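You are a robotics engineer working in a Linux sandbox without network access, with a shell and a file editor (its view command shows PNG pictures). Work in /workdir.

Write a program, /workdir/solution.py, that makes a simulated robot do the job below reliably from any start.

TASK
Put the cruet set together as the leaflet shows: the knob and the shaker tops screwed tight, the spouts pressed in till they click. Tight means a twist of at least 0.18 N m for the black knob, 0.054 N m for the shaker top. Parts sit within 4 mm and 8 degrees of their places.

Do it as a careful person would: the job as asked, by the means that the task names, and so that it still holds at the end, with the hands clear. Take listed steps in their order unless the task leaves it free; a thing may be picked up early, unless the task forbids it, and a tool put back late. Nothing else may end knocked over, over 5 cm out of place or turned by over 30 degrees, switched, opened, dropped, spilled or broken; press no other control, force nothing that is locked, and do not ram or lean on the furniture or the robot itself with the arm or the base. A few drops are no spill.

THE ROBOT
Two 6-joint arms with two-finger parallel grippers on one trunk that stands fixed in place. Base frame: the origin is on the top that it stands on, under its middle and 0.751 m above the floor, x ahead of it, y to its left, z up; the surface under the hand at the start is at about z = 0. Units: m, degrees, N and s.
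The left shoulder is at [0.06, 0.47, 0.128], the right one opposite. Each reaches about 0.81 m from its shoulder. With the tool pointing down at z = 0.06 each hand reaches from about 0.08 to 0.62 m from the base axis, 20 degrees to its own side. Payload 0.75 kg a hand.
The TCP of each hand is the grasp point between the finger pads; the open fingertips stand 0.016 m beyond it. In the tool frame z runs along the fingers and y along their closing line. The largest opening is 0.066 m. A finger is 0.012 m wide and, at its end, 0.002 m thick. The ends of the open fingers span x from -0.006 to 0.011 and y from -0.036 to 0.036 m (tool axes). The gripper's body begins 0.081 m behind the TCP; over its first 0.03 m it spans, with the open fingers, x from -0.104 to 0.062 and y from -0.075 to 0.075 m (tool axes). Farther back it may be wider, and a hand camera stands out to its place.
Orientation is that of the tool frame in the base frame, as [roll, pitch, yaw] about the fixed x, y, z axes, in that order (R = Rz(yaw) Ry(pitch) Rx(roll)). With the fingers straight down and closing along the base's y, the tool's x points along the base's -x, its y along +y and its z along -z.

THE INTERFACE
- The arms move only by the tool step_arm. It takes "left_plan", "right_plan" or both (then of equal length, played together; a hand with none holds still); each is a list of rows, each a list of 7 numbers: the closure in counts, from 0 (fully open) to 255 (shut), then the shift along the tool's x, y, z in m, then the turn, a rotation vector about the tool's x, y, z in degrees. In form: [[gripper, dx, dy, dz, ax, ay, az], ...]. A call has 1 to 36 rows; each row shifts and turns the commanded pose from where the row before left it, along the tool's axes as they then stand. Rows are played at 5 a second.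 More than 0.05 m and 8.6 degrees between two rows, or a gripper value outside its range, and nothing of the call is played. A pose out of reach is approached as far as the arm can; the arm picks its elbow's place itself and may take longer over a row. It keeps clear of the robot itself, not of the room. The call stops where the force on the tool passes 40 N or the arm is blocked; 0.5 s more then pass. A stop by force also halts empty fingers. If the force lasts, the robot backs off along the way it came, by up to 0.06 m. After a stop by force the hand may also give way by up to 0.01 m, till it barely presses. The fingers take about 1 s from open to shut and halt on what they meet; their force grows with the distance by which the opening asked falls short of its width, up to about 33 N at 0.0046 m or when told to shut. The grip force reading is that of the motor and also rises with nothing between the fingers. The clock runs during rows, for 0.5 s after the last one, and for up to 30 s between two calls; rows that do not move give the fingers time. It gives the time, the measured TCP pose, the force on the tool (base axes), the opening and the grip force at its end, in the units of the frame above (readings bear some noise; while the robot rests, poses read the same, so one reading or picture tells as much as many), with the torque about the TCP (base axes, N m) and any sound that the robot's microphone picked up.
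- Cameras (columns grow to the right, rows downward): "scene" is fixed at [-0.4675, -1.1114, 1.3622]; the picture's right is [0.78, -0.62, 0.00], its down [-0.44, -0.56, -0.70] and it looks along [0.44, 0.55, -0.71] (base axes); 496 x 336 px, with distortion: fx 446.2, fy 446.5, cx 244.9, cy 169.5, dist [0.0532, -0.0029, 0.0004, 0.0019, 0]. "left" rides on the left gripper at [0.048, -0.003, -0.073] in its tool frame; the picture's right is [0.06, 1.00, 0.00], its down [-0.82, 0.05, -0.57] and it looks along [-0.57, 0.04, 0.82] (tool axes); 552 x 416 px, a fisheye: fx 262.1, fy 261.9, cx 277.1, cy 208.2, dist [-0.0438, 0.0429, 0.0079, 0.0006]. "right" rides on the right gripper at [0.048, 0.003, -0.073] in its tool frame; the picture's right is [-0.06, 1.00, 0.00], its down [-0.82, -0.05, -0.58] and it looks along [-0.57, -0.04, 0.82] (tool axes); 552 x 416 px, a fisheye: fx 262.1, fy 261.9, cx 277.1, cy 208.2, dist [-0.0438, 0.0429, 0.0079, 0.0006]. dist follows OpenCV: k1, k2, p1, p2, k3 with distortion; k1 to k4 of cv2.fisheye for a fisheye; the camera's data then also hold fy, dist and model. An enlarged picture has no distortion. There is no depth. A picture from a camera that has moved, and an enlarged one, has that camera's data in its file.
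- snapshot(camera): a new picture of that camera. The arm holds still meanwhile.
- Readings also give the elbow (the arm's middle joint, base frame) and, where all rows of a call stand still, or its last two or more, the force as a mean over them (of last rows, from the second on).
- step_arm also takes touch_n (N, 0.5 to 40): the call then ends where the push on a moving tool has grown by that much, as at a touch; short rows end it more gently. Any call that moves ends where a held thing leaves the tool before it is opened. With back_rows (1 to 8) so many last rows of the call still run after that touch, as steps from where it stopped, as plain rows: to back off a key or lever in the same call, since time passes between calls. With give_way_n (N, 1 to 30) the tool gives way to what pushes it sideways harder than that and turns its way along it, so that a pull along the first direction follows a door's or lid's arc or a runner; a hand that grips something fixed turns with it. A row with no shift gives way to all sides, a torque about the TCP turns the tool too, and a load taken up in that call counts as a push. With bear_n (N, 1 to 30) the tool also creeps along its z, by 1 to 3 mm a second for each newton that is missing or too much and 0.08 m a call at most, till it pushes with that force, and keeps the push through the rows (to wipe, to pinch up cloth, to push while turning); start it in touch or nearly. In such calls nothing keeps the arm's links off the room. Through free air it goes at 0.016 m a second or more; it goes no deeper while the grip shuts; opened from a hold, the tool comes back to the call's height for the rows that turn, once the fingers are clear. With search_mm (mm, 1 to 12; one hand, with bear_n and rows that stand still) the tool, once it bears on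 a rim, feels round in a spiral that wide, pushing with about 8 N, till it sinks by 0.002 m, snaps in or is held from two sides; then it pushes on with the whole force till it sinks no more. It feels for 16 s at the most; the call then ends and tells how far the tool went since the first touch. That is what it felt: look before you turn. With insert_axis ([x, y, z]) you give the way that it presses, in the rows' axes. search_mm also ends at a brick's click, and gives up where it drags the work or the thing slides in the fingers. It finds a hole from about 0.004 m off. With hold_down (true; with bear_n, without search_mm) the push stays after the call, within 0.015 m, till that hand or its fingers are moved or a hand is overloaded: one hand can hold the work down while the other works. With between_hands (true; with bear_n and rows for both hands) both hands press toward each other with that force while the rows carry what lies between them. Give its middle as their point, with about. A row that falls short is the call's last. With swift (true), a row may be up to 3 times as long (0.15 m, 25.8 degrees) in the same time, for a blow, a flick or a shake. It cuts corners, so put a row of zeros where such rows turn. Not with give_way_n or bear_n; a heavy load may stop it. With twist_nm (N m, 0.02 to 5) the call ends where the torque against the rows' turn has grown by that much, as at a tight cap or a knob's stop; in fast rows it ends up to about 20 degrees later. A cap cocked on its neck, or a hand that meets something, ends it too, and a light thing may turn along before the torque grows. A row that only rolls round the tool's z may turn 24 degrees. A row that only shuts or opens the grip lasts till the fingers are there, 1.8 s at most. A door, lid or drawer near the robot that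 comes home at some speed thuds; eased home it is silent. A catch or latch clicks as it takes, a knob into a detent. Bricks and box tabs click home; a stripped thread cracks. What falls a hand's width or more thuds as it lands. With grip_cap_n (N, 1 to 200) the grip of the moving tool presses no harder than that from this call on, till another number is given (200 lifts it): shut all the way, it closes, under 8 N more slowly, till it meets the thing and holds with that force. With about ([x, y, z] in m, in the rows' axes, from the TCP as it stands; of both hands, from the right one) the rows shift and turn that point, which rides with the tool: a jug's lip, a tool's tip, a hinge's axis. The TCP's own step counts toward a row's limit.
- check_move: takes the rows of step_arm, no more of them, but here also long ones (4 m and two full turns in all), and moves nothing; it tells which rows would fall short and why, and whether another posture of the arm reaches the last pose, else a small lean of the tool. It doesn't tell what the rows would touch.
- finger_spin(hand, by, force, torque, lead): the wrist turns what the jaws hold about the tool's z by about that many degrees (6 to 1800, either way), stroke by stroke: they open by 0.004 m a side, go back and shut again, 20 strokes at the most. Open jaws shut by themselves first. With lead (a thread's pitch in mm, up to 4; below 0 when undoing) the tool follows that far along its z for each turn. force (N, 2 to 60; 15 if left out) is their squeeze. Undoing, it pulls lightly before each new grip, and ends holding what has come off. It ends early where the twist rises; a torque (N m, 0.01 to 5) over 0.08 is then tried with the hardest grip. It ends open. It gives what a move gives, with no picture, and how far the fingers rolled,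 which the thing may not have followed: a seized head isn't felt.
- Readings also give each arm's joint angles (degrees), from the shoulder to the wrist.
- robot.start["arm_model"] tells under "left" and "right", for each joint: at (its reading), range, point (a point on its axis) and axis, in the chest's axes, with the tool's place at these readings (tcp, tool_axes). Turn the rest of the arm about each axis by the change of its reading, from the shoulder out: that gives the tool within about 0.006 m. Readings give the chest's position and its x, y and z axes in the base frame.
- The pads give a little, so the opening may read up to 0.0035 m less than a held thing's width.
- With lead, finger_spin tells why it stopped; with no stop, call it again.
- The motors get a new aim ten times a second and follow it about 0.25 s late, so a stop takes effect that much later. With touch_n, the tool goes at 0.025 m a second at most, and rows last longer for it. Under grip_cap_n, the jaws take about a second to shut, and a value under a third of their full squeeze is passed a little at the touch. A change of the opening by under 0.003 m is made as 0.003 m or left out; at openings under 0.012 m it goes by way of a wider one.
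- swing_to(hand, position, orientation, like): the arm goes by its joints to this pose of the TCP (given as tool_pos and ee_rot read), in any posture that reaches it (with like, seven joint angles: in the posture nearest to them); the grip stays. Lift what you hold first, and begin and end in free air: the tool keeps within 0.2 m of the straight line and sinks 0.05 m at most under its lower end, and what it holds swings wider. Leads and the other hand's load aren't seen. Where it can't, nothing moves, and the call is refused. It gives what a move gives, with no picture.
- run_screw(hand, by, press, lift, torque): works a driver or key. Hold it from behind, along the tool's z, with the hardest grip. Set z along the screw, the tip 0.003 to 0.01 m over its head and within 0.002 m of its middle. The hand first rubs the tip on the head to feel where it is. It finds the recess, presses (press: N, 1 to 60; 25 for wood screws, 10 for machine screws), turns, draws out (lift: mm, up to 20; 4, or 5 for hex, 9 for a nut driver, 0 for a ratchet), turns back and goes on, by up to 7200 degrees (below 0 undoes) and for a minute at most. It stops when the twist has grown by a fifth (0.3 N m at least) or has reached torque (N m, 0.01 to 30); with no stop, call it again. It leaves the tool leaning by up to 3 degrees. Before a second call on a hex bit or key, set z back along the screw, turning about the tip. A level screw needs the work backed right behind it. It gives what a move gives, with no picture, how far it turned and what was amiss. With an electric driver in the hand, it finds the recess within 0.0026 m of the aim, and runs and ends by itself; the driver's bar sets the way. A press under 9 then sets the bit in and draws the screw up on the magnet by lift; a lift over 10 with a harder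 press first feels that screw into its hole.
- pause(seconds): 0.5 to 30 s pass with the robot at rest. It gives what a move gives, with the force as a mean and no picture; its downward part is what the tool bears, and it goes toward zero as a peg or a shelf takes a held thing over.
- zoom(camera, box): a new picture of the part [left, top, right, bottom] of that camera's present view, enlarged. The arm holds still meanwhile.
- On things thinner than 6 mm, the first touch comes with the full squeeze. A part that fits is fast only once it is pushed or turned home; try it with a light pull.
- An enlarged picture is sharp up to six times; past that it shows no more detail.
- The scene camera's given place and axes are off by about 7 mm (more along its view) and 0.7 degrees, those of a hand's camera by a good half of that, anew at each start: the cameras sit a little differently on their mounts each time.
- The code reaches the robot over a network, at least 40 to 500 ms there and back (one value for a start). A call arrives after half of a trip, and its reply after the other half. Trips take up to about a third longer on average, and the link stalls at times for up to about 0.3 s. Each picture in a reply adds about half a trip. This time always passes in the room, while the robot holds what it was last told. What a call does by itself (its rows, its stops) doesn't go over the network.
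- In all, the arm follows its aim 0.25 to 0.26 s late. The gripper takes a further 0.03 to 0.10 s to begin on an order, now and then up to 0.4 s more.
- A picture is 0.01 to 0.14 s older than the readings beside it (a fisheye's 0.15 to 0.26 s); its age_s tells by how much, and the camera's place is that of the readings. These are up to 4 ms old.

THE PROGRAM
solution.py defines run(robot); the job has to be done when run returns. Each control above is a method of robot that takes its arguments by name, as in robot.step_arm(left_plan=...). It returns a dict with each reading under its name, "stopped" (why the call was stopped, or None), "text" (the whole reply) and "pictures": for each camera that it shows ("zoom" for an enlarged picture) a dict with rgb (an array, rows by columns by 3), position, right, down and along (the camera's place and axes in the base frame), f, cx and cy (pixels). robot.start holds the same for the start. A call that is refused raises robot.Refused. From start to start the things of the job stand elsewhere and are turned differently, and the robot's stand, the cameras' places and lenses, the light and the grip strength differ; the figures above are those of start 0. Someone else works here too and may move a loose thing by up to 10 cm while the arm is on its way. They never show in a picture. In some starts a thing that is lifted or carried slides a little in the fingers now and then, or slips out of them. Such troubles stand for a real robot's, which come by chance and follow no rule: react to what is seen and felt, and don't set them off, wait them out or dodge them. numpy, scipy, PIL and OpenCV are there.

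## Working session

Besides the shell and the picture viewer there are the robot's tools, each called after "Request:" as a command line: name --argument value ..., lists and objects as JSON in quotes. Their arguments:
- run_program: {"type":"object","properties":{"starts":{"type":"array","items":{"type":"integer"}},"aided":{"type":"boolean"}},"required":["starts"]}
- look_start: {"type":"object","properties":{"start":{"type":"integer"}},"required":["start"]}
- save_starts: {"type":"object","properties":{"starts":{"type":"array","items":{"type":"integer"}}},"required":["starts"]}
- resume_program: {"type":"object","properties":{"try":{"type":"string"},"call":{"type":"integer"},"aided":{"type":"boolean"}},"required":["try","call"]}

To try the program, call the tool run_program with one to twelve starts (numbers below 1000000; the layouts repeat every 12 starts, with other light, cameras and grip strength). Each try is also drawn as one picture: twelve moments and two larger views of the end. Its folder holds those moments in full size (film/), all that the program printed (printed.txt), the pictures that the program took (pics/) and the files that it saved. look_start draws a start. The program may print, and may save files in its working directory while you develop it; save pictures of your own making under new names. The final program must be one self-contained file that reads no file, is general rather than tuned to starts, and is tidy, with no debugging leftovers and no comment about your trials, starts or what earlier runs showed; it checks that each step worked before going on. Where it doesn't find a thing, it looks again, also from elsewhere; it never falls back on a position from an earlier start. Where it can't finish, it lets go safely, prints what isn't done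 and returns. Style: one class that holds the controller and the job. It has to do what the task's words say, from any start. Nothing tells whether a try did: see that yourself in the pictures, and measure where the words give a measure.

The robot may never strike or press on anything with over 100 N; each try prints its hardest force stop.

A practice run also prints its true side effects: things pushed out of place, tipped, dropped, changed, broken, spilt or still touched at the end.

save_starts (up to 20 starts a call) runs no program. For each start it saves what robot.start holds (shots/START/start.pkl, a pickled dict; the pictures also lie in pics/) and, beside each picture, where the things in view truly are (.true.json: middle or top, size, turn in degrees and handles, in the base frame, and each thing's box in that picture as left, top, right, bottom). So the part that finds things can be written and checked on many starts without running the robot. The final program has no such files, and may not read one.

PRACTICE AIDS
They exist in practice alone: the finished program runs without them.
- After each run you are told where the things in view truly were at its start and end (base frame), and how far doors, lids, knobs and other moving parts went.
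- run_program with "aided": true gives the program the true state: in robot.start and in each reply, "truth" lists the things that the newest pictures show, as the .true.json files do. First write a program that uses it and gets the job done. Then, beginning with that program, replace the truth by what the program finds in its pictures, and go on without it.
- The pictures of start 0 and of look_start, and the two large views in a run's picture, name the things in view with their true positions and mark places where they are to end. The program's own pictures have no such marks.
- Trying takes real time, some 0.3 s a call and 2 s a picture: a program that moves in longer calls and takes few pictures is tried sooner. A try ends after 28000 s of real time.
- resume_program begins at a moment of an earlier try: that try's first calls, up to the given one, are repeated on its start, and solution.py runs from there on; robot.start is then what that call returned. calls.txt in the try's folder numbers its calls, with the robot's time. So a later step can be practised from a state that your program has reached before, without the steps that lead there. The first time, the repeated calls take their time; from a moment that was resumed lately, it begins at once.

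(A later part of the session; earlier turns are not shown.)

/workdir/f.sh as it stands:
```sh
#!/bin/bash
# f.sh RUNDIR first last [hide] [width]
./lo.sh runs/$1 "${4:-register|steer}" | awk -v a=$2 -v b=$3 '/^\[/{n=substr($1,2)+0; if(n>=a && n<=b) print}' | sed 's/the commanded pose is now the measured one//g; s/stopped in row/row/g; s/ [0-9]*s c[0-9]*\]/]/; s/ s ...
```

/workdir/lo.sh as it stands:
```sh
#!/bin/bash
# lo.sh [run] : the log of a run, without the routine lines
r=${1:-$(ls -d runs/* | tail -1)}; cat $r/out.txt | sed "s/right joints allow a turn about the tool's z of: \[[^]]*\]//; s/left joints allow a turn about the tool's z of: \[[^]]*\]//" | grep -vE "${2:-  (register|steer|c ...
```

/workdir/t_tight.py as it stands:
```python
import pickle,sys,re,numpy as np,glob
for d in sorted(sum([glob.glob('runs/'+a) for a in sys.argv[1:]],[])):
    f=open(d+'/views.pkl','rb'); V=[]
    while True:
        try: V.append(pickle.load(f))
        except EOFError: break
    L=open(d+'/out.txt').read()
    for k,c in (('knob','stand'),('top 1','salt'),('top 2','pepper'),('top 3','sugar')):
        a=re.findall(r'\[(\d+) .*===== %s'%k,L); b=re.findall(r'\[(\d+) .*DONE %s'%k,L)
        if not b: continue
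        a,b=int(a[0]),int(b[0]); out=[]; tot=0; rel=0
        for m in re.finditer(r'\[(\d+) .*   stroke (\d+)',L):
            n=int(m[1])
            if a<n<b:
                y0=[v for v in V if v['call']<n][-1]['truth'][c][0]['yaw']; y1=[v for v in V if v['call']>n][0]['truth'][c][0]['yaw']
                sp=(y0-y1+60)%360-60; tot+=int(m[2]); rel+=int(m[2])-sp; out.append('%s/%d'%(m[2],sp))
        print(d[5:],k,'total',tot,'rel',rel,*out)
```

```bash
cd /workdir && cat src/g_screw.py src/h_job.py src/z_run.py
```

```text
    # ------------------------------------------------------------------ screwing

    def stroke_room(self, part, grasp):
        """For a grasp turned clockwise in steps of 5 degrees: how far it can go on turning the part from there."""
        close = Record(**{**vars(grasp), "retreat": 0.002})
        ease, positions, frames = (row[0] for row in self.ease_at(grasp.arm, part, part, 0, [close], CLOCKWISE, RELEASE_PLAY))
        q = inverse(grasp.arm, positions, frames)[0]
        good = (np.minimum(ease, np.roll(ease, -1)) > 0.3) & (abs(np.roll(q, -1, 0) - q).max(1) < 25 * DEG)
        return np.array([np.argmin(np.r_[np.roll(good, -k), False]) for k in range(len(good))]) * 5 * DEG

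    def plan_strokes(self, part):
        """The grasp, at the start of its stroke, that turns a part farthest."""
        plans, thread = [], THREADS[part.shape.name]
        for arm, grasp in itertools.product(self.arms, grasp_options(part.shape)):
            if grasp.lean in thread.leans and thread.touch[0] < grasp.touch < thread.touch[1] and grasp.height > 0.006:
                grasp.arm = arm
                entry = self.ease_at(arm, part, part, 0, [grasp], CLOCKWISE, PICK_PLAY)[0][0]
                room = self.stroke_room(part, grasp) * np.isfinite(entry)
                grasp.stroke = room.max()
                grasp.merit = min(grasp.stroke, 300 * DEG) + 40 * min(grasp.touch, 0.012) + (grasp.lean == 0) + self.whim()
                plans += [spun(grasp, CLOCKWISE[room.argmax()])] * bool(grasp.stroke > 40 * DEG)
        if not plans:
            raise Setback("there is no room to turn the %s" % part.name)
        return max(plans, key=lambda grasp: grasp.merit)

    def begin_stroke(self, arm):
        position, frame = self.pose(arm)
        arm.held.engaged = True
        return Record(arm=arm, axis=arm.held.thing.position, position=position, frame=frame, angle=0.0)

    def end_stroke(self, stroke):
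        """Let go of a turned part; the hand turns back first if it cannot leave from where it is."""
        try:
            self.release(stroke.arm)
        except Setback:
            self.swing(stroke, 0.0)
            self.release(stroke.arm)

    def swing(self, stroke, angle, push=0.0, wobble=0.0):
        """Take the hand round the stroke's upright axis to a clockwise angle; returns the twist that the wrist then exerts."""
        arm, count = stroke.arm, int(abs(angle - stroke.angle) / (8 * DEG)) + 1 + 12 * bool(wobble)
        spins = turn_about(2, -np.linspace(stroke.angle, angle, count + 1)[1:])
        axes = stroke.axis + wobble * heading(np.arange(count) * np.pi / 3)
        path = inverse(arm, axes + spins @ (stroke.position - stroke.axis), spins @ stroke.frame)[0]
        self.follow(arm, path, free=not arm.held, push=push)
        stroke.angle = angle
        return -np.dot(self.reply[arm.name + "_ft_torque"], self.pose(arm)[1][:, 2])

    def wring(self, stroke, seat, push):
        """Rock and twist a part that binds in its seat while pushing it down, and turn it back without the push."""
        arm, part = stroke.arm, stroke.arm.held.thing
        lower = part.position - np.clip(self.height_over(arm, seat), 0, 0.01) * UP
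        room = self.stroke_room(Record(name=part.name, shape=part.shape, position=lower, frame=part.frame), self.present_grasp(arm))
        back = max(k for k in range(5) if room[-k] >= k * 5 * DEG) * 5 * DEG
        for move in ((-back,), (min(room[0], 40 * DEG - back), push, 2.5 * MM), (0.0,)):
            stroke.position[2] = self.pose(arm)[0][2]
            self.swing(stroke, *move)

    def tighten(self, stroke, due, limit, thread, idle):
        """Turn in short steps while pressing down, so that what is below resists; tells whether the twist is reached when due."""
        twists, step = [0.0] * thread.readings, thread.step / 2
        self.swing(stroke, stroke.angle, thread.push)
        while stroke.angle < limit - 4 * DEG:
            twists = twists[1:] + [self.swing(stroke, min(stroke.angle + step, limit), thread.push) - idle]
            step = thread.step / (2 if twists[-1] > 0.08 and stroke.angle >= due else 1)
            if np.mean(twists) >= thread.twist and stroke.angle >= due:
                print("The %s is tight at %.2f N m." % (stroke.arm.held.thing.name, np.mean(twists)))
                return True
        return False

    def start_thread(self, arm, seat):
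        """Settle the held part on its thread and give it a first turn; returns the angle."""
        part = arm.held.thing
        self.circle(arm, seat, THREADS[part.shape.name].start - 2.5 * MM, MM)
        self.rest(arm.other)
        upright = Record(name=part.name, shape=part.shape, position=part.position, frame=seat.frame)
        stroke, angle = self.begin_stroke(arm), self.stroke_room(upright, self.present_grasp(arm))[0] - 5 * DEG
        if angle > 10 * DEG:
            self.swing(stroke, angle, LIGHT_PUSH)
            self.swing(stroke, angle)
        turned = stroke.angle
        self.end_stroke(stroke)
        return turned

    def screw_tight(self, part, to_go, doubt):
        """Turn a part on its thread stroke by stroke until it is tight; the angle to its seat is known within the doubt."""
        thread, turned, idle = THREADS[part.shape.name], 0.0, [0.0]
        part.frame = np.eye(3)
        grasp = self.plan_strokes(part)
        arm = grasp.arm
        self.rest(arm.other)
        self.reach_for(part, grasp, grasp.retreat, belief(2, 0.2))
        while True:
            self.grip(part, grasp, HARD_GRIP)
            stroke, free = self.begin_stroke(arm), np.clip(to_go - doubt - 60 * DEG - turned, 0, grasp.stroke)
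            for angle in np.linspace(0, free, int(np.ceil(free / (90 * DEG))) + 1)[1:]:
                idle.append(self.swing(stroke, angle, 0.4 * thread.push))
            due = to_go + doubt + thread.extra_turn - turned
            tight = free < grasp.stroke - 25 * DEG and self.tighten(stroke, due, grasp.stroke, thread, np.median(idle))
            turned += stroke.angle
            self.swing(stroke, stroke.angle)
            if tight or turned > to_go + doubt + 900 * DEG:
                break
            arm.held, part.position, part.frame = None, np.r_[stroke.axis[:2], part.position[2]], np.eye(3)
            self.set_opening(arm, grasp.width + 2 * RELEASE_PLAY)
            self.swing(stroke, 0.0)
            self.look_again(arm, part, belief(1.5, 0.1), 0.004)
            self.steer(arm, *self.grasp_pose(part, grasp), 1.5 * MM)
        self.end_stroke(stroke)
        if not tight:
            raise Setback("the %s does not get tight" % part.name)

    # ------------------------------------------------------------------ the job

    def work_place(self, stand):
        """The roomiest pose near the work place for the stand, and the loose things that are in the way there."""
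        poses = [Record(shape=stand.shape, position=WORK_PLACE + np.array([x, y, 0]) * MM, frame=np.eye(3))
                 for x, y in itertools.product(range(-10, 11, 5), range(-30, 31, 6))]
        around = self.scenery(["stand"])[1:]
        best = min(poses, key=lambda pose: max(self.overlap(pose, around), -0.012) + 0.1 * norm(pose.position - WORK_PLACE))
        solids = placed_solids(stand.shape.solids, best.position, best.frame)
        return best, [thing for thing in self.loose_things(stand) if self.overlap(thing, solids) > -0.006]

    def empty_hands(self, apart_from=None):
        for arm in self.arms:
            if arm.held and arm.held.thing is not apart_from:
                self.park(arm)
                self.withdraw(arm)

    def place_stand(self):
        """Bring the stand to the work place, with its front toward the robot."""
        stand = self.things.get("stand")
        self.empty_hands(None if self.setbacks == 3 else stand)
        if not self.holder_of(stand):
            stand = self.locate("stand")
            if self.at_work_place(stand):
                return
        goal, in_the_way = self.work_place(stand)
        if not self.holder_of(stand):
            self.set_aside(in_the_way)
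            self.set_aside(self.in_the_way(stand))
        arm = self.fetch(stand, goal, 0.02)
        self.set_down(arm, goal.position, goal.frame)
        if not self.at_work_place(self.locate("stand"), 1.5):
            raise Setback("the stand is not at the work place")

    @staticmethod
    def at_work_place(stand, slack=1):
        errors = np.r_[(stand.position - WORK_PLACE) / MM, turn_vector(stand.frame) / DEG]
        return np.all(abs(errors) < slack * np.array([17, 35, 10, 1, 1, 8]))

    def misfit(self, name, pose, slack=1):
        """How high a part stands over its seat, or infinity if it is not upright in it, within so many times the tolerance."""
        seat = self.seat_of(name)
        offset = (pose.position - seat.position) @ seat.frame
        upright = angle_between(pose.frame[:, 2], seat.frame[:, 2]) < slack * 8 * DEG and norm(offset[:2]) < slack * 0.004
        return offset[2] if upright else np.inf

    def is_started(self, part):
        """Whether a part is so far in its seat that it would take its carrier along if it were lifted."""
        return part.shape.name in STARTED and STEPS[part.name].carrier in ("stand", *self.fitted) \
            and self.misfit(part.name, part, 2.5) < STARTED[part.shape.name]

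    def fit_in_seat(self, part, seat, views):
        """The best fit of a part that stands in its seat at any height."""
        solids, heights = self.scenery([part.name]), np.arange(0, STARTED.get(part.shape.name, 0) + 0.008, 0.006)
        fits = [self.refine(Record(shape=part.shape, position=seat.position + height * UP, frame=seat.frame),
                            views, solids, 1.2 * MM, belief((1, 1, 4), 2), 0.004) for height in heights]
        return max(fits, key=lambda fit: fit.tally.sum(0) @ [1, -0.55, 0])

    def see_in_seat(self, part):
        """Measure from the side how high a part stands over its seat; infinity if it is not seen upright in it."""
        name, seat, views = part.name, self.seat_of(part.name), []
        camera = max(self.arms, key=lambda arm: norm(self.pose(arm)[0] - seat.position))
        top = seat.position + (part.shape.height + np.clip(part.position[2] - seat.position[2], 0, seat.depth)) * UP
        mouth = seat.position + min(seat.depth, part.shape.height) * UP
        points, solids = np.linspace(mouth + 0.002 * UP, top + 0.002 * UP, 6), self.scenery([name, seat.carrier.name, "stand"])
        marks = [seat.carrier] * (name != "knob") + [self.things[other] for other in self.fitted[::-1]]
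        for look in range(3):
            if look and not self.go_and_see(camera, points, self.from_a_new_side(views, top, 0.3), solids, 0.2):
                camera = camera.other
            elif self.unblocked(self.preview(camera, self.joints(camera)), points, solids).mean() > 0.8:
                pictures = [self.zoom(camera, (mouth + top) / 2, max(norm(top - mouth) / 2 + 0.015, part.shape.reach, 0.036))]
                views += next(filter(None, (self.register(pictures, mark) for mark in marks)), [])
            if views:
                fit = self.fit_in_seat(part, seat, views)
                height = self.misfit(name, fit)
                shown = fit.support + min(self.tint_share(fit, views, self.scenery([name])), 0.12) > 0.6
                if shown and height > -0.005 and (height < SEATED or len(views) > 1):
                    if height < np.inf:
                        part.position, part.frame = seat.position + height * seat.frame[:, 2], seat.frame
                    return height
        return np.inf

    def find_part(self, name):
        """A part that is not yet fitted, and how high it stands over its seat if it has been put in already."""
        part = self.things.get(name)
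        if self.holder_of(part):
            return part, np.inf
        if part and (self.misfit(name, part, 2.5) < 0.012 or self.is_started(part)) and (height := self.see_in_seat(part)) < np.inf:
            return part, height
        part = self.locate(name)
        height = self.misfit(name, part, 2.5 if self.is_started(part) else 1)
        if height == np.inf and self.set_aside(self.in_the_way(part)):
            part = self.locate(name)
        return part, height

    def put_in(self, part):
        """Fetch a part and lower it into its seat as far as it goes without force; returns that seat and the height over it."""
        kind, seat = part.shape.name, self.seat_of(part.name)
        arm = self.fetch(part, seat, seat.depth + HOVER)
        seat = self.line_up(arm, part.name)
        if kind == "rack":
            self.feed(arm, seat, 2 * HOVER)
            self.square_up(arm, seat, 1.5 * HOVER)
        if kind in THREADS:
            self.feed(arm, seat, THREADS[kind].start)
        elif kind == "spout":
            self.feed(arm, seat, STARTED[kind] - 2 * MM, seat.depth - 1.2 * MM)
        elif kind == "liner":
            self.feed(arm, seat, STARTED[kind] - 5 * MM, seat.depth - 0.5 * MM)
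        else:
            self.feed(arm, seat, 0, STARTED.get(kind, 0))
        return seat, self.height_over(arm, seat)

    def fit_part(self, name):
        """Put a part in its place, unless it is there already, make it fast and see that it sits there."""
        kind = shape_of(name).name
        home, thread = SNAPPED if kind == "spout" else SEATED, THREADS.get(kind)
        self.empty_hands(None if self.setbacks == 3 and shape_of(name).turned else self.things.get(name))
        self.locate_set()
        seat, (part, height) = self.seat_of(name), self.find_part(name)
        if height > STARTED.get(kind, SEATED):
            seat, height = self.put_in(part)
        if thread and (arm := self.holder_of(part)):
            self.screw_tight(part, thread.full_turn - self.start_thread(arm, seat), 0.0)
        elif thread:
            self.screw_tight(part, *np.array([max(height, 0), 2 * MM]) * thread.full_turn / thread.start)
        elif kind in STARTED and (height > home or kind == "spout") and self.press_in(part, seat):
            home = SEATED
        if arm := self.holder_of(part):
            self.release(arm)
        if kind == "knob":
            self.locate_set()
        if self.see_in_seat(part) > home:
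            raise Setback("the %s does not sit in its place" % name)
        seat = self.seat_of(name)
        part.position, part.frame = seat.position, seat.frame
        self.fitted.append(name)

    def back_off(self, arm):
        """Draw an empty hand back along its fingers, if that gains room."""
        position, frame = self.pose(arm)
        path = self.straight_path(arm, position - 0.05 * frame[:, 2], frame, 0.008)
        gaps = self.clearance(arm, np.vstack([self.joints(arm), path]), self.moving_balls(arm), self.obstacles(arm))
        if gaps[-1] > gaps[0] + MM and gaps.min() > min(gaps[0], 0) - 2 * MM:
            self.follow(arm, path, free=False)

    def recover(self):
        """After a setback: let go of what is not held well, and bring both hands up into free air."""
        self.call("pause", seconds=1)
        for arm in self.arms:
            if arm.closure == 255 and not self.has_load(arm):
                if arm.held:
                    arm.held.thing.position[2] = 0.01
                arm.held = None
                self.set_opening(arm, max(arm.opening + 2 * RELEASE_PLAY, arm.grasp.width))
        if all(arm.held for arm in self.arms):
            self.release(self.arms[0], STANDOFF)
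        for arm in sorted(self.arms, key=lambda arm: bool(arm.held)):
            try:
                if arm.held and (arm.held.engaged or self.is_started(arm.held.thing)):
                    self.release(arm)
                elif arm.held:
                    self.lift_out(arm, 0)
                else:
                    self.back_off(arm)
                self.withdraw(arm)
            except Setback:
                continue

    def persist(self, task, *arguments):
        """Do a step, and try again from what is seen then if it goes wrong."""
        for attempt in range(ATTEMPTS):
            self.setbacks = attempt
            try:
                if attempt:
                    self.recover()
                return task(*arguments)
            except Exception as setback:
                self.report(setback)
        raise Setback("too many setbacks")

    @staticmethod
    def report(setback):
        print("Setback:", setback)

    def clear_hands(self):
        self.recover()
        self.empty_hands()
        for arm in self.arms:
            self.rest(arm)

    def to_do(self):
        return [name for name in STEPS if name not in self.fitted]

    def assemble(self):
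        try:
            self.persist(self.survey)
            self.persist(self.place_stand)
            for name in self.to_do():
                self.persist(self.fit_part, name)
        except Setback as setback:
            print("Giving up (%s). Not in place: %s." % (setback, ", ".join(self.to_do())))
        try:
            self.persist(self.clear_hands)
        except Setback:
            print("The hands could not be brought clear.")


def run(robot):
    CruetAssembler(robot).assemble()
```

```bash
cd /workdir && ./f.sh 057_start78 1240 1390 | tail -70; python3 t_tight.py '057_start*' | tail -40
```

```text
[1249]   stroke 140 [0, 15, 32, 26, 25, 18, 23] off [-0.6  1.5 -3. ] Fz 19.3
[1252]    screw_tight top sup 0.71 n 43 d [-0.   0.1  3. ] rot [ 0. -0.  0.]
[1259]   stroke 30 [2, 20, 16] off [-0.4  1.3 -2. ] Fz 15.4
[1263]    see_in_seat top sup 0.71 n 17 d [ 1.9  2.1 -4.1]
[1263]   seen height -4.1
[1263] DONE top 2 
[1263] ===== top 3 0
[1268]    inspect set merit 0.37 lead 0.00 sup 0.68 d [-1.1  2.1 -1.9] tilt 0 
[1272]    inspect top merit 0.56 lead 47.83 sup 0.85 d [-0.1  0.3 -1.3] tilt 2 
[1272] pick top 3 left lean -15 h 10 touch 8 merit 2.21 at [194.5 380.    9.9] z [-2.4  1.  -9.7]
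[1275]    reach_for top sup 0.80 n 48 d [ 1.   0.3 -1.6] rot [ 0.   0.1 -0. ]
[1280]    check_grip top sup 0.86 n 40 d [0.5 0.3 0.3] rot [ 0.   0.1 -0. ]
[1280]   width 32.8 force 20.9
[1284]    check_grip top sup 0.78 n 41 d [ 0.4 -0.2  0.1] rot [-0.2 -0.2  0. ]
[1288]    sight_in top sup 0.78 n 42 d [-0.4  0.9  2.8] rot [-0.1  0.2 -0. ]
[1290]    sight_in top sup 0.79 n 74 d [ 0.3 -1.1  3.8] rot [-0.3  0.6 -0. ]
[1293]   lower to 5.5 short 1.2 off [-0.1  0.2] F [0.1, 2.0, 4.0]
[1294]   circle 1.0 at 4.0 short 2.7 off [ 0.5 -0.5] F [-0.4, -3.4, 0.7]
[1296]   strokes right lean 30 h 10 touch 9 stroke 145
[1300]    reach_for top sup 0.88 n 58 d [0.6 1.8 1.2] rot [-0.  0.  0.]
[1306]   stroke 145 [-4, 1] off [-0.2 -0.1 -1.4] Fz 5.3
[1309]    screw_tight top sup 0.89 n 59 d [-0.6  0.3  0.2] rot [-0.  0. -0.]
[1314]   stroke 145 [-2, -3] off [ 0.5 -0.6  0.2] Fz 2.7
[1317]    screw_tight top sup 0.88 n 58 d [-0.3 -0.1 -1.4] rot [ 0.  0. -0.]
[1322]   stroke 145 [-2, 0] off [-0.1 -0.9 -1. ] Fz 1.7
[1325]    screw_tight top sup 0.88 n 59 d [-0.  -0.7 -0.2] rot [0. 0. 0.]
[1330]   stroke 145 [-4, -1] off [ 0.5 -1.5 -0.9] Fz 3.7
[1333]    screw_tight top sup 0.88 n 59 d [-0.2 -0.4 -0.3] rot [0. 0. 0.]
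[1341]   stroke 145 [-9, -4, -2, 7, 7] off [ 0.1  0.6 -0.5] Fz 14.7
[1344]    screw_tight top sup 0.84 n 38 d [-0.3  0.8 -0.2] rot [0. 0. 0.]
[1354]   stroke 145 [6, 6, 8, 9, 9, 4, 7] off [-1.4 -0.8 -3.7] Fz 14.6
[1357]    screw_tight top sup 0.85 n 40 d [-1.1 -0.1  2.6] rot [0. 0. 0.]
[1369]   stroke 145 [-2, 3, 2, 4, 9, 1, 24] off [ 0.4 -1.   2.6] Fz 12.5
[1374]    see_in_seat top sup 0.35 n 46 d [-0.8 -0.5 -2.4]
[1377]    see_in_seat top sup 0.35 n 64 d [-1.1 -0.3 -1.5]
[1377]   seen height inf
[1377] SETBACK the top 3 does not sit in its place @ fit_part
[1379] ===== top 3 1
[1383]    inspect set merit 0.35 lead 0.00 sup 0.66 d [-11.7   7.4  -0.4] tilt 0 
[1387]    inspect top merit 0.27 lead 40.67 sup 0.45 d [-5.9 -9.8  5.7] tilt 3 
[1389]    inspect top merit 0.27 lead 76.32 sup 0.38 d [-3.5 -0.3  1.6] tilt 1 
[1389] SEARCH ['top 3']
057_start73 top 3 total 1315 rel 745.0 100/0 135/5 135/8 135/7 135/8 135/31 135/126 135/129 135/130 135/126
057_start74 knob total 2196 rel 2169.0 160/0 325/19 325/1 325/0 325/3 325/1 315/1 96/2
057_start74 top 1 total 1065 rel 725.0 165/6 165/3 165/1 165/2 165/93 165/161 75/74
057_start74 top 2 total 1025 rel 746.0 140/3 140/5 140/3 140/-1 140/2 140/92 140/137 45/38
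057_start74 top 3 total 1030 rel 742.0 100/0 150/5 150/2 150/-2 150/0 150/117 150/142 30/24
057_start75 knob total 2180 rel 2179.0 50/0 200/0 200/0 200/0 200/1 200/0 200/-1 200/1 200/0 200/0 200/0 130/0
057_start75 top 1 total 1035 rel 749.0 45/2 165/6 165/3 165/3 165/1 165/124 165/147
057_start75 top 2 total 1035 rel 763.0 120/6 145/2 145/4 145/3 145/-1 145/90 145/132 45/36
057_start75 top 3 total 1035 rel 727.0 75/5 150/2 150/4 150/3 135/5 150/72 150/147 75/70
057_start76 knob total 2204 rel 2174.0 55/-1 325/2 325/26 325/0 325/-1 325/1 325/1 199/2
057_start76 top 1 total 1035 rel 739.0 180/-1 180/4 180/6 180/4 180/168 135/115
057_start76 top 2 total 1030 rel 741.0 145/1 145/5 145/2 145/2 145/11 145/117 145/139 15/12
057_start76 top 3 total 1040 rel 736.0 95/-3 140/3 140/8 140/2 140/4 140/54 140/133 105/103
057_start77 knob total 2172 rel 2171.0 160/0 325/1 325/0 325/0 325/0 325/0 315/0 72/0
057_start77 top 1 total 1035 rel 743.0 20/1 165/3 165/9 165/3 145/1 165/73 165/158 45/44
057_start77 top 2 total 1025 rel 737.0 15/7 140/6 140/4 140/3 140/5 140/1 140/100 140/138 30/24
057_start77 top 3 total 1050 rel 738.0 105/6 145/5 145/1 145/3 145/2 145/88 145/143 75/64
057_start78 knob total 2220 rel 2216.0 130/0 325/2 325/0 325/1 325/2 325/0 325/-1 140/0
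057_start78 top 1 total 1025 rel 737.0 50/1 150/8 150/0 150/4 150/3 150/57 150/141 75/74
057_start78 top 2 total 1025 rel 746.0 15/1 140/6 140/0 140/1 140/0 140/3 140/117 140/121 30/30
057_start79 knob total 2172 rel 2169.0 60/0 325/2 325/0 325/0 325/0 325/-1 325/0 162/2
057_start79 top 1 total 1025 rel 749.0 20/9 160/0 160/7 160/2 160/5 160/63 160/154 45/36
057_start79 top 2 total 1145 rel 871.0 115/-12 20/-9 85/1 85/4 85/3 85/7 85/1 85/9 85/0 85/6 85/30 85/84 85/77 75/73
057_start79 top 3 total 1030 rel 735.0 100/1 150/3 150/1 150/4 150/2 150/119 150/136 30/29
057_start80 knob total 2170 rel 2171.0 180/-1 325/1 325/-1 325/0 325/-1 325/0 325/0 40/1
057_start80 top 1 total 1035 rel 734.0 25/4 165/8 165/3 165/2 140/-1 165/84 165/162 45/39
057_start80 top 2 total 1025 rel 745.0 140/1 140/1 140/8 140/1 140/0 140/95 140/134 45/40
057_start80 top 3 total 1025 rel 731.0 95/3 145/1 145/2 145/2 130/3 145/74 145/136 75/73
057_start81 knob total 2180 rel 2176.0 135/0 325/1 325/0 325/1 325/0 325/0 325/1 95/1
057_start81 top 1 total 1035 rel 735.0 165/3 165/2 165/2 165/5 165/89 165/158 45/41
057_start81 top 2 total 1035 rel 741.0 120/3 145/10 145/1 145/1 145/1 145/98 145/141 45/39
057_start81 top 3 total 1020 rel 736.0 75/3 145/8 145/4 145/2 145/3 145/63 145/131 75/70
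057_start82 knob total 2180 rel 2177.0 55/0 325/0 325/-1 325/1 325/0 325/0 325/0 175/3
057_start82 top 1 total 1010 rel 734.0 50/6 160/10 160/2 160/1 160/2 160/101 160/154
057_start82 top 2 total 1025 rel 746.0 140/3 140/4 140/1 140/2 140/3 140/93 140/138 45/35
057_start82 top 3 total 1040 rel 726.0 95/5 140/8 140/7 140/5 140/3 140/63 140/120 105/103
057_start83 knob total 2180 rel 2180.0 165/0 325/0 325/1 325/-1 325/0 325/0 310/0 80/0
057_start83 top 1 total 1035 rel 739.0 20/4 165/5 165/1 165/3 145/2 165/90 165/152 45/39
057_start83 top 2 total 1045 rel 736.0 145/1 145/3 145/2 145/5 145/3 145/125 145/140 30/30
057_start83 top 3 total 1075 rel 721.0 145/2 145/8 145/6 145/4 145/6 145/126 145/143 60/59
```

```bash
cd /workdir && ls runs/057_start78/pics | awk -F_ '$1>1340 && $1<1392' | tr '\n' ' '; cat mt.py | head -40; R=057 python3 mt.py '78:1343-1390'
```

```text
1343_zoom.json 1343_zoom.png 1348_zoom.json 1348_zoom.png 1353_zoom.json 1353_zoom.png 1355_zoom.json 1355_zoom.png 1357_zoom.json 1357_zoom.png 1359_zoom.json 1359_zoom.png 1369_zoom.json 1369_zoom.png 1378_zoom.json 1378_zoom.png 1386_zoom.json 1386_zoom.png # mt.py 'start:first-last[:tagregex]' ... -> v/t.jpg   (run number in env R, default last)
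import sys,glob,cv2,numpy as np,os,re
R=os.environ.get('R') or sorted(glob.glob('/workdir/runs/*'))[-1].split('/')[-1][:3]; ims=[]
for a in sys.argv[1:]:
    s,r,*t=a.split(':'); lo,hi=(list(map(int,r.split('-')))*2)[:2]
    ims+=[cv2.imread(f) for f in sorted(glob.glob(f'/workdir/runs/{R}_start{s}/tr/*.jpg')) if lo<=int(f.split('/')[-1][:4])<=hi and re.search((t or [''])[0],f.split('/')[-1])]
ims=ims[:24]; n=min(6,len(ims)); ims+=[0*ims[0]]*(-len(ims)%n)
cv2.imwrite('/workdir/v/t.jpg',np.vstack([np.hstack(ims[i:i+n]) for i in range(0,len(ims),n)]))
```

View /workdir/v/t.jpg

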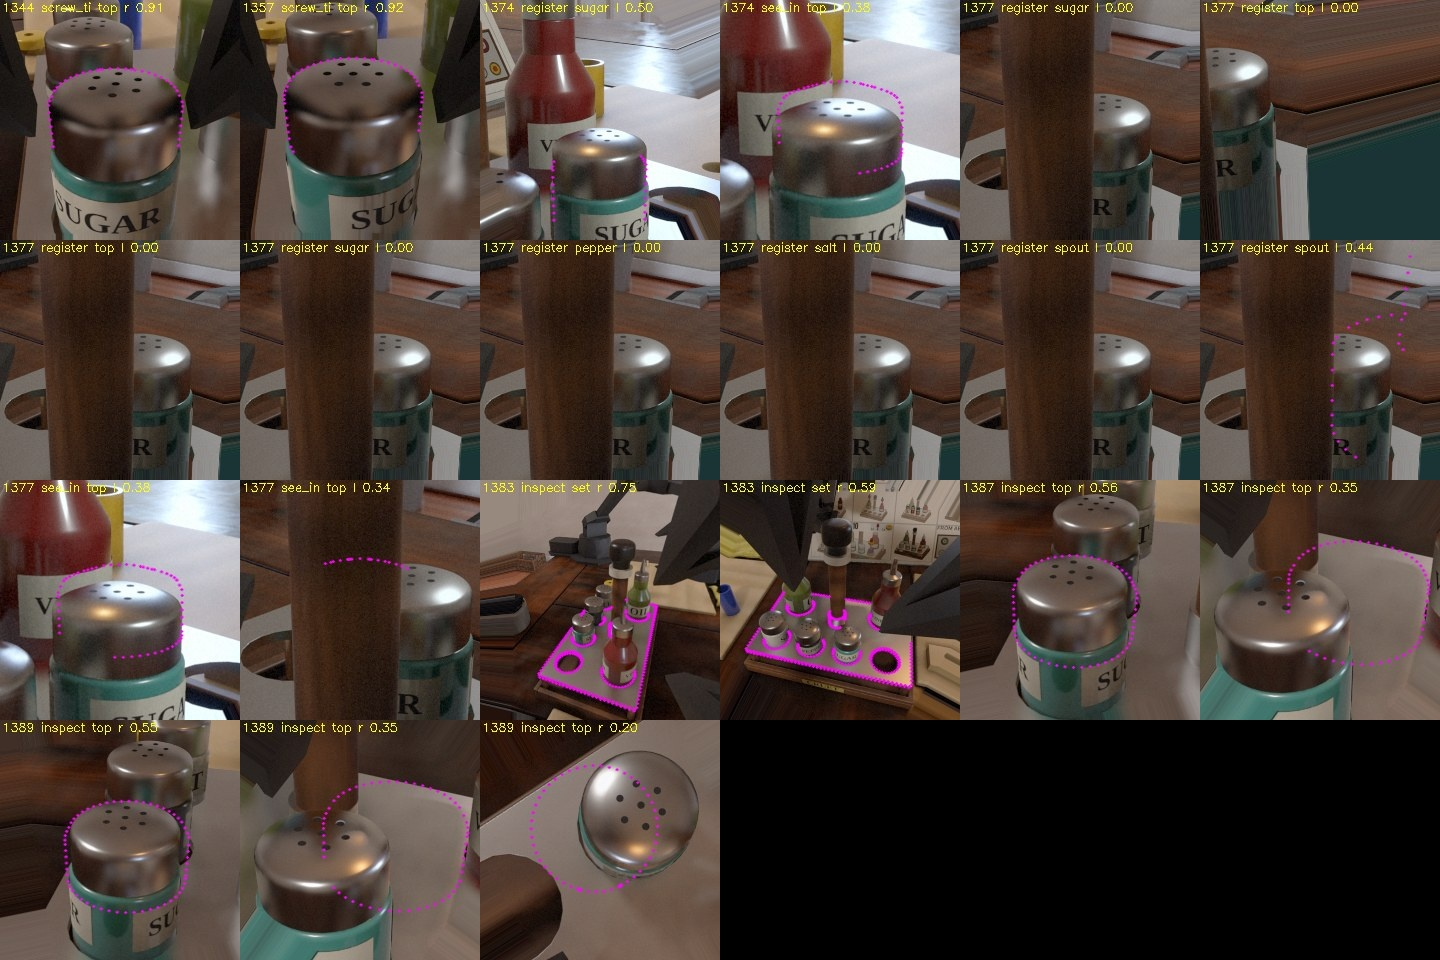

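```bash
cd /workdir && ls runs/057_start78 runs/057_start78/film | head -60; grep -n "TRUE\|truth" runs/057_start78/out.txt | tail -5; sed -n 1340,1378p runs/057_start78/calls.txt | cut -c1-220
```

```text
runs/057_start78:
calls.txt
ck_0262_survey.pkl
ck_0305_stand.pkl
ck_0352_rack.pkl
ck_0395_stem.pkl
ck_0426_collar.pkl
ck_0555_knob.pkl
ck_0587_oil.pkl
ck_0622_vinegar.pkl
ck_0661_spout1.pkl
ck_0695_spout2.pkl
ck_0729_salt.pkl
ck_0900_pepper.pkl
ck_0936_sugar.pkl
ck_0971_setback.pkl
ck_0985_setback.pkl
ck_1145_top1.pkl
ck_1263_top2.pkl
ck_1377_setback.pkl
ck_1542_setback.pkl
ck_1699_setback.pkl
ck_1861_end.pkl
film
film.png
out.txt
pics
printed.txt
solution.py
tr
views.pkl

runs/057_start78/film:
00_0s.png
01_82s.png
02_185s.png
03_399s.png
04_791s.png
05_1097s.png
06_1506s.png
07_1859s.png
08_2543s.png
09_3474s.png
10_3857s.png
11_4503s.png
336:[839 2029s c360]    inspect pepper merit 0.21 lead 14.28 sup 0.41 d [ 0.5 -8.2  3.6] tilt 111 TRUE [-287.6 -746.4   21.1] tilt 0
337:[841 2035s c361]    inspect pepper merit 0.16 lead 11.32 sup 0.39 d [-0.2 -1.3  5.2] tilt 113 TRUE [-287.5 -745.2   15.9] tilt 0
339:[867 2112s c386]    inspect pepper merit 0.18 lead 10.12 sup 0.40 d [13.3 -1.5  0.3] tilt 84 TRUE [-227.7 -690.7   25.2] tilt 0
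340:[871 2122s c387]    inspect pepper merit 0.41 lead 35.04 sup 0.74 d [0.2 1.7 5.1] tilt 0 TRUE [-2.5  1.9  0.7] tilt 0
366:[908 2206s c394]    inspect sugar merit 0.71 lead 61.05 sup 0.82 d [-0.5 -0.8 -1.2] tilt 0 TRUE [-1.3  2.1  0.1] tilt 0
1340 3109.7 s step_arm
1341 3111.4 s step_arm
1342 3113.2 s step_arm
1343 3117.9 s step_arm
1344 3118.1 s zoom
1345 3119.2 s step_arm
1346 3120.5 s step_arm
1347 3123.0 s step_arm
1348 3124.3 s step_arm
1349 3125.9 s step_arm
1350 3127.6 s step_arm
1351 3129.3 s step_arm
1352 3131.0 s step_arm
1353 3132.3 s step_arm
1354 3133.9 s step_arm
1355 3135.2 s step_arm
1356 3139.9 s step_arm
1357 3140.0 s zoom
1358 3141.2 s step_arm
1359 3142.3 s step_arm
1360 3143.4 s step_arm
1361 3144.6 s step_arm
1362 3147.1 s step_arm
1363 3148.4 s step_arm
1364 3150.1 s step_arm
1365 3151.7 s step_arm
1366 3153.4 s step_arm
1367 3155.1 s step_arm
1368 3156.4 s step_arm
1369 3158.1 s step_arm
1370 3159.3 s step_arm
1371 3161.0 s step_arm
1372 3169.0 s step_arm
1373 3177.2 s step_arm
1374 3177.4 s zoom
1375 3186.4 s step_arm
1376 3189.4 s step_arm
1377 3189.6 s zoom
1378 3191.5 s pause
```

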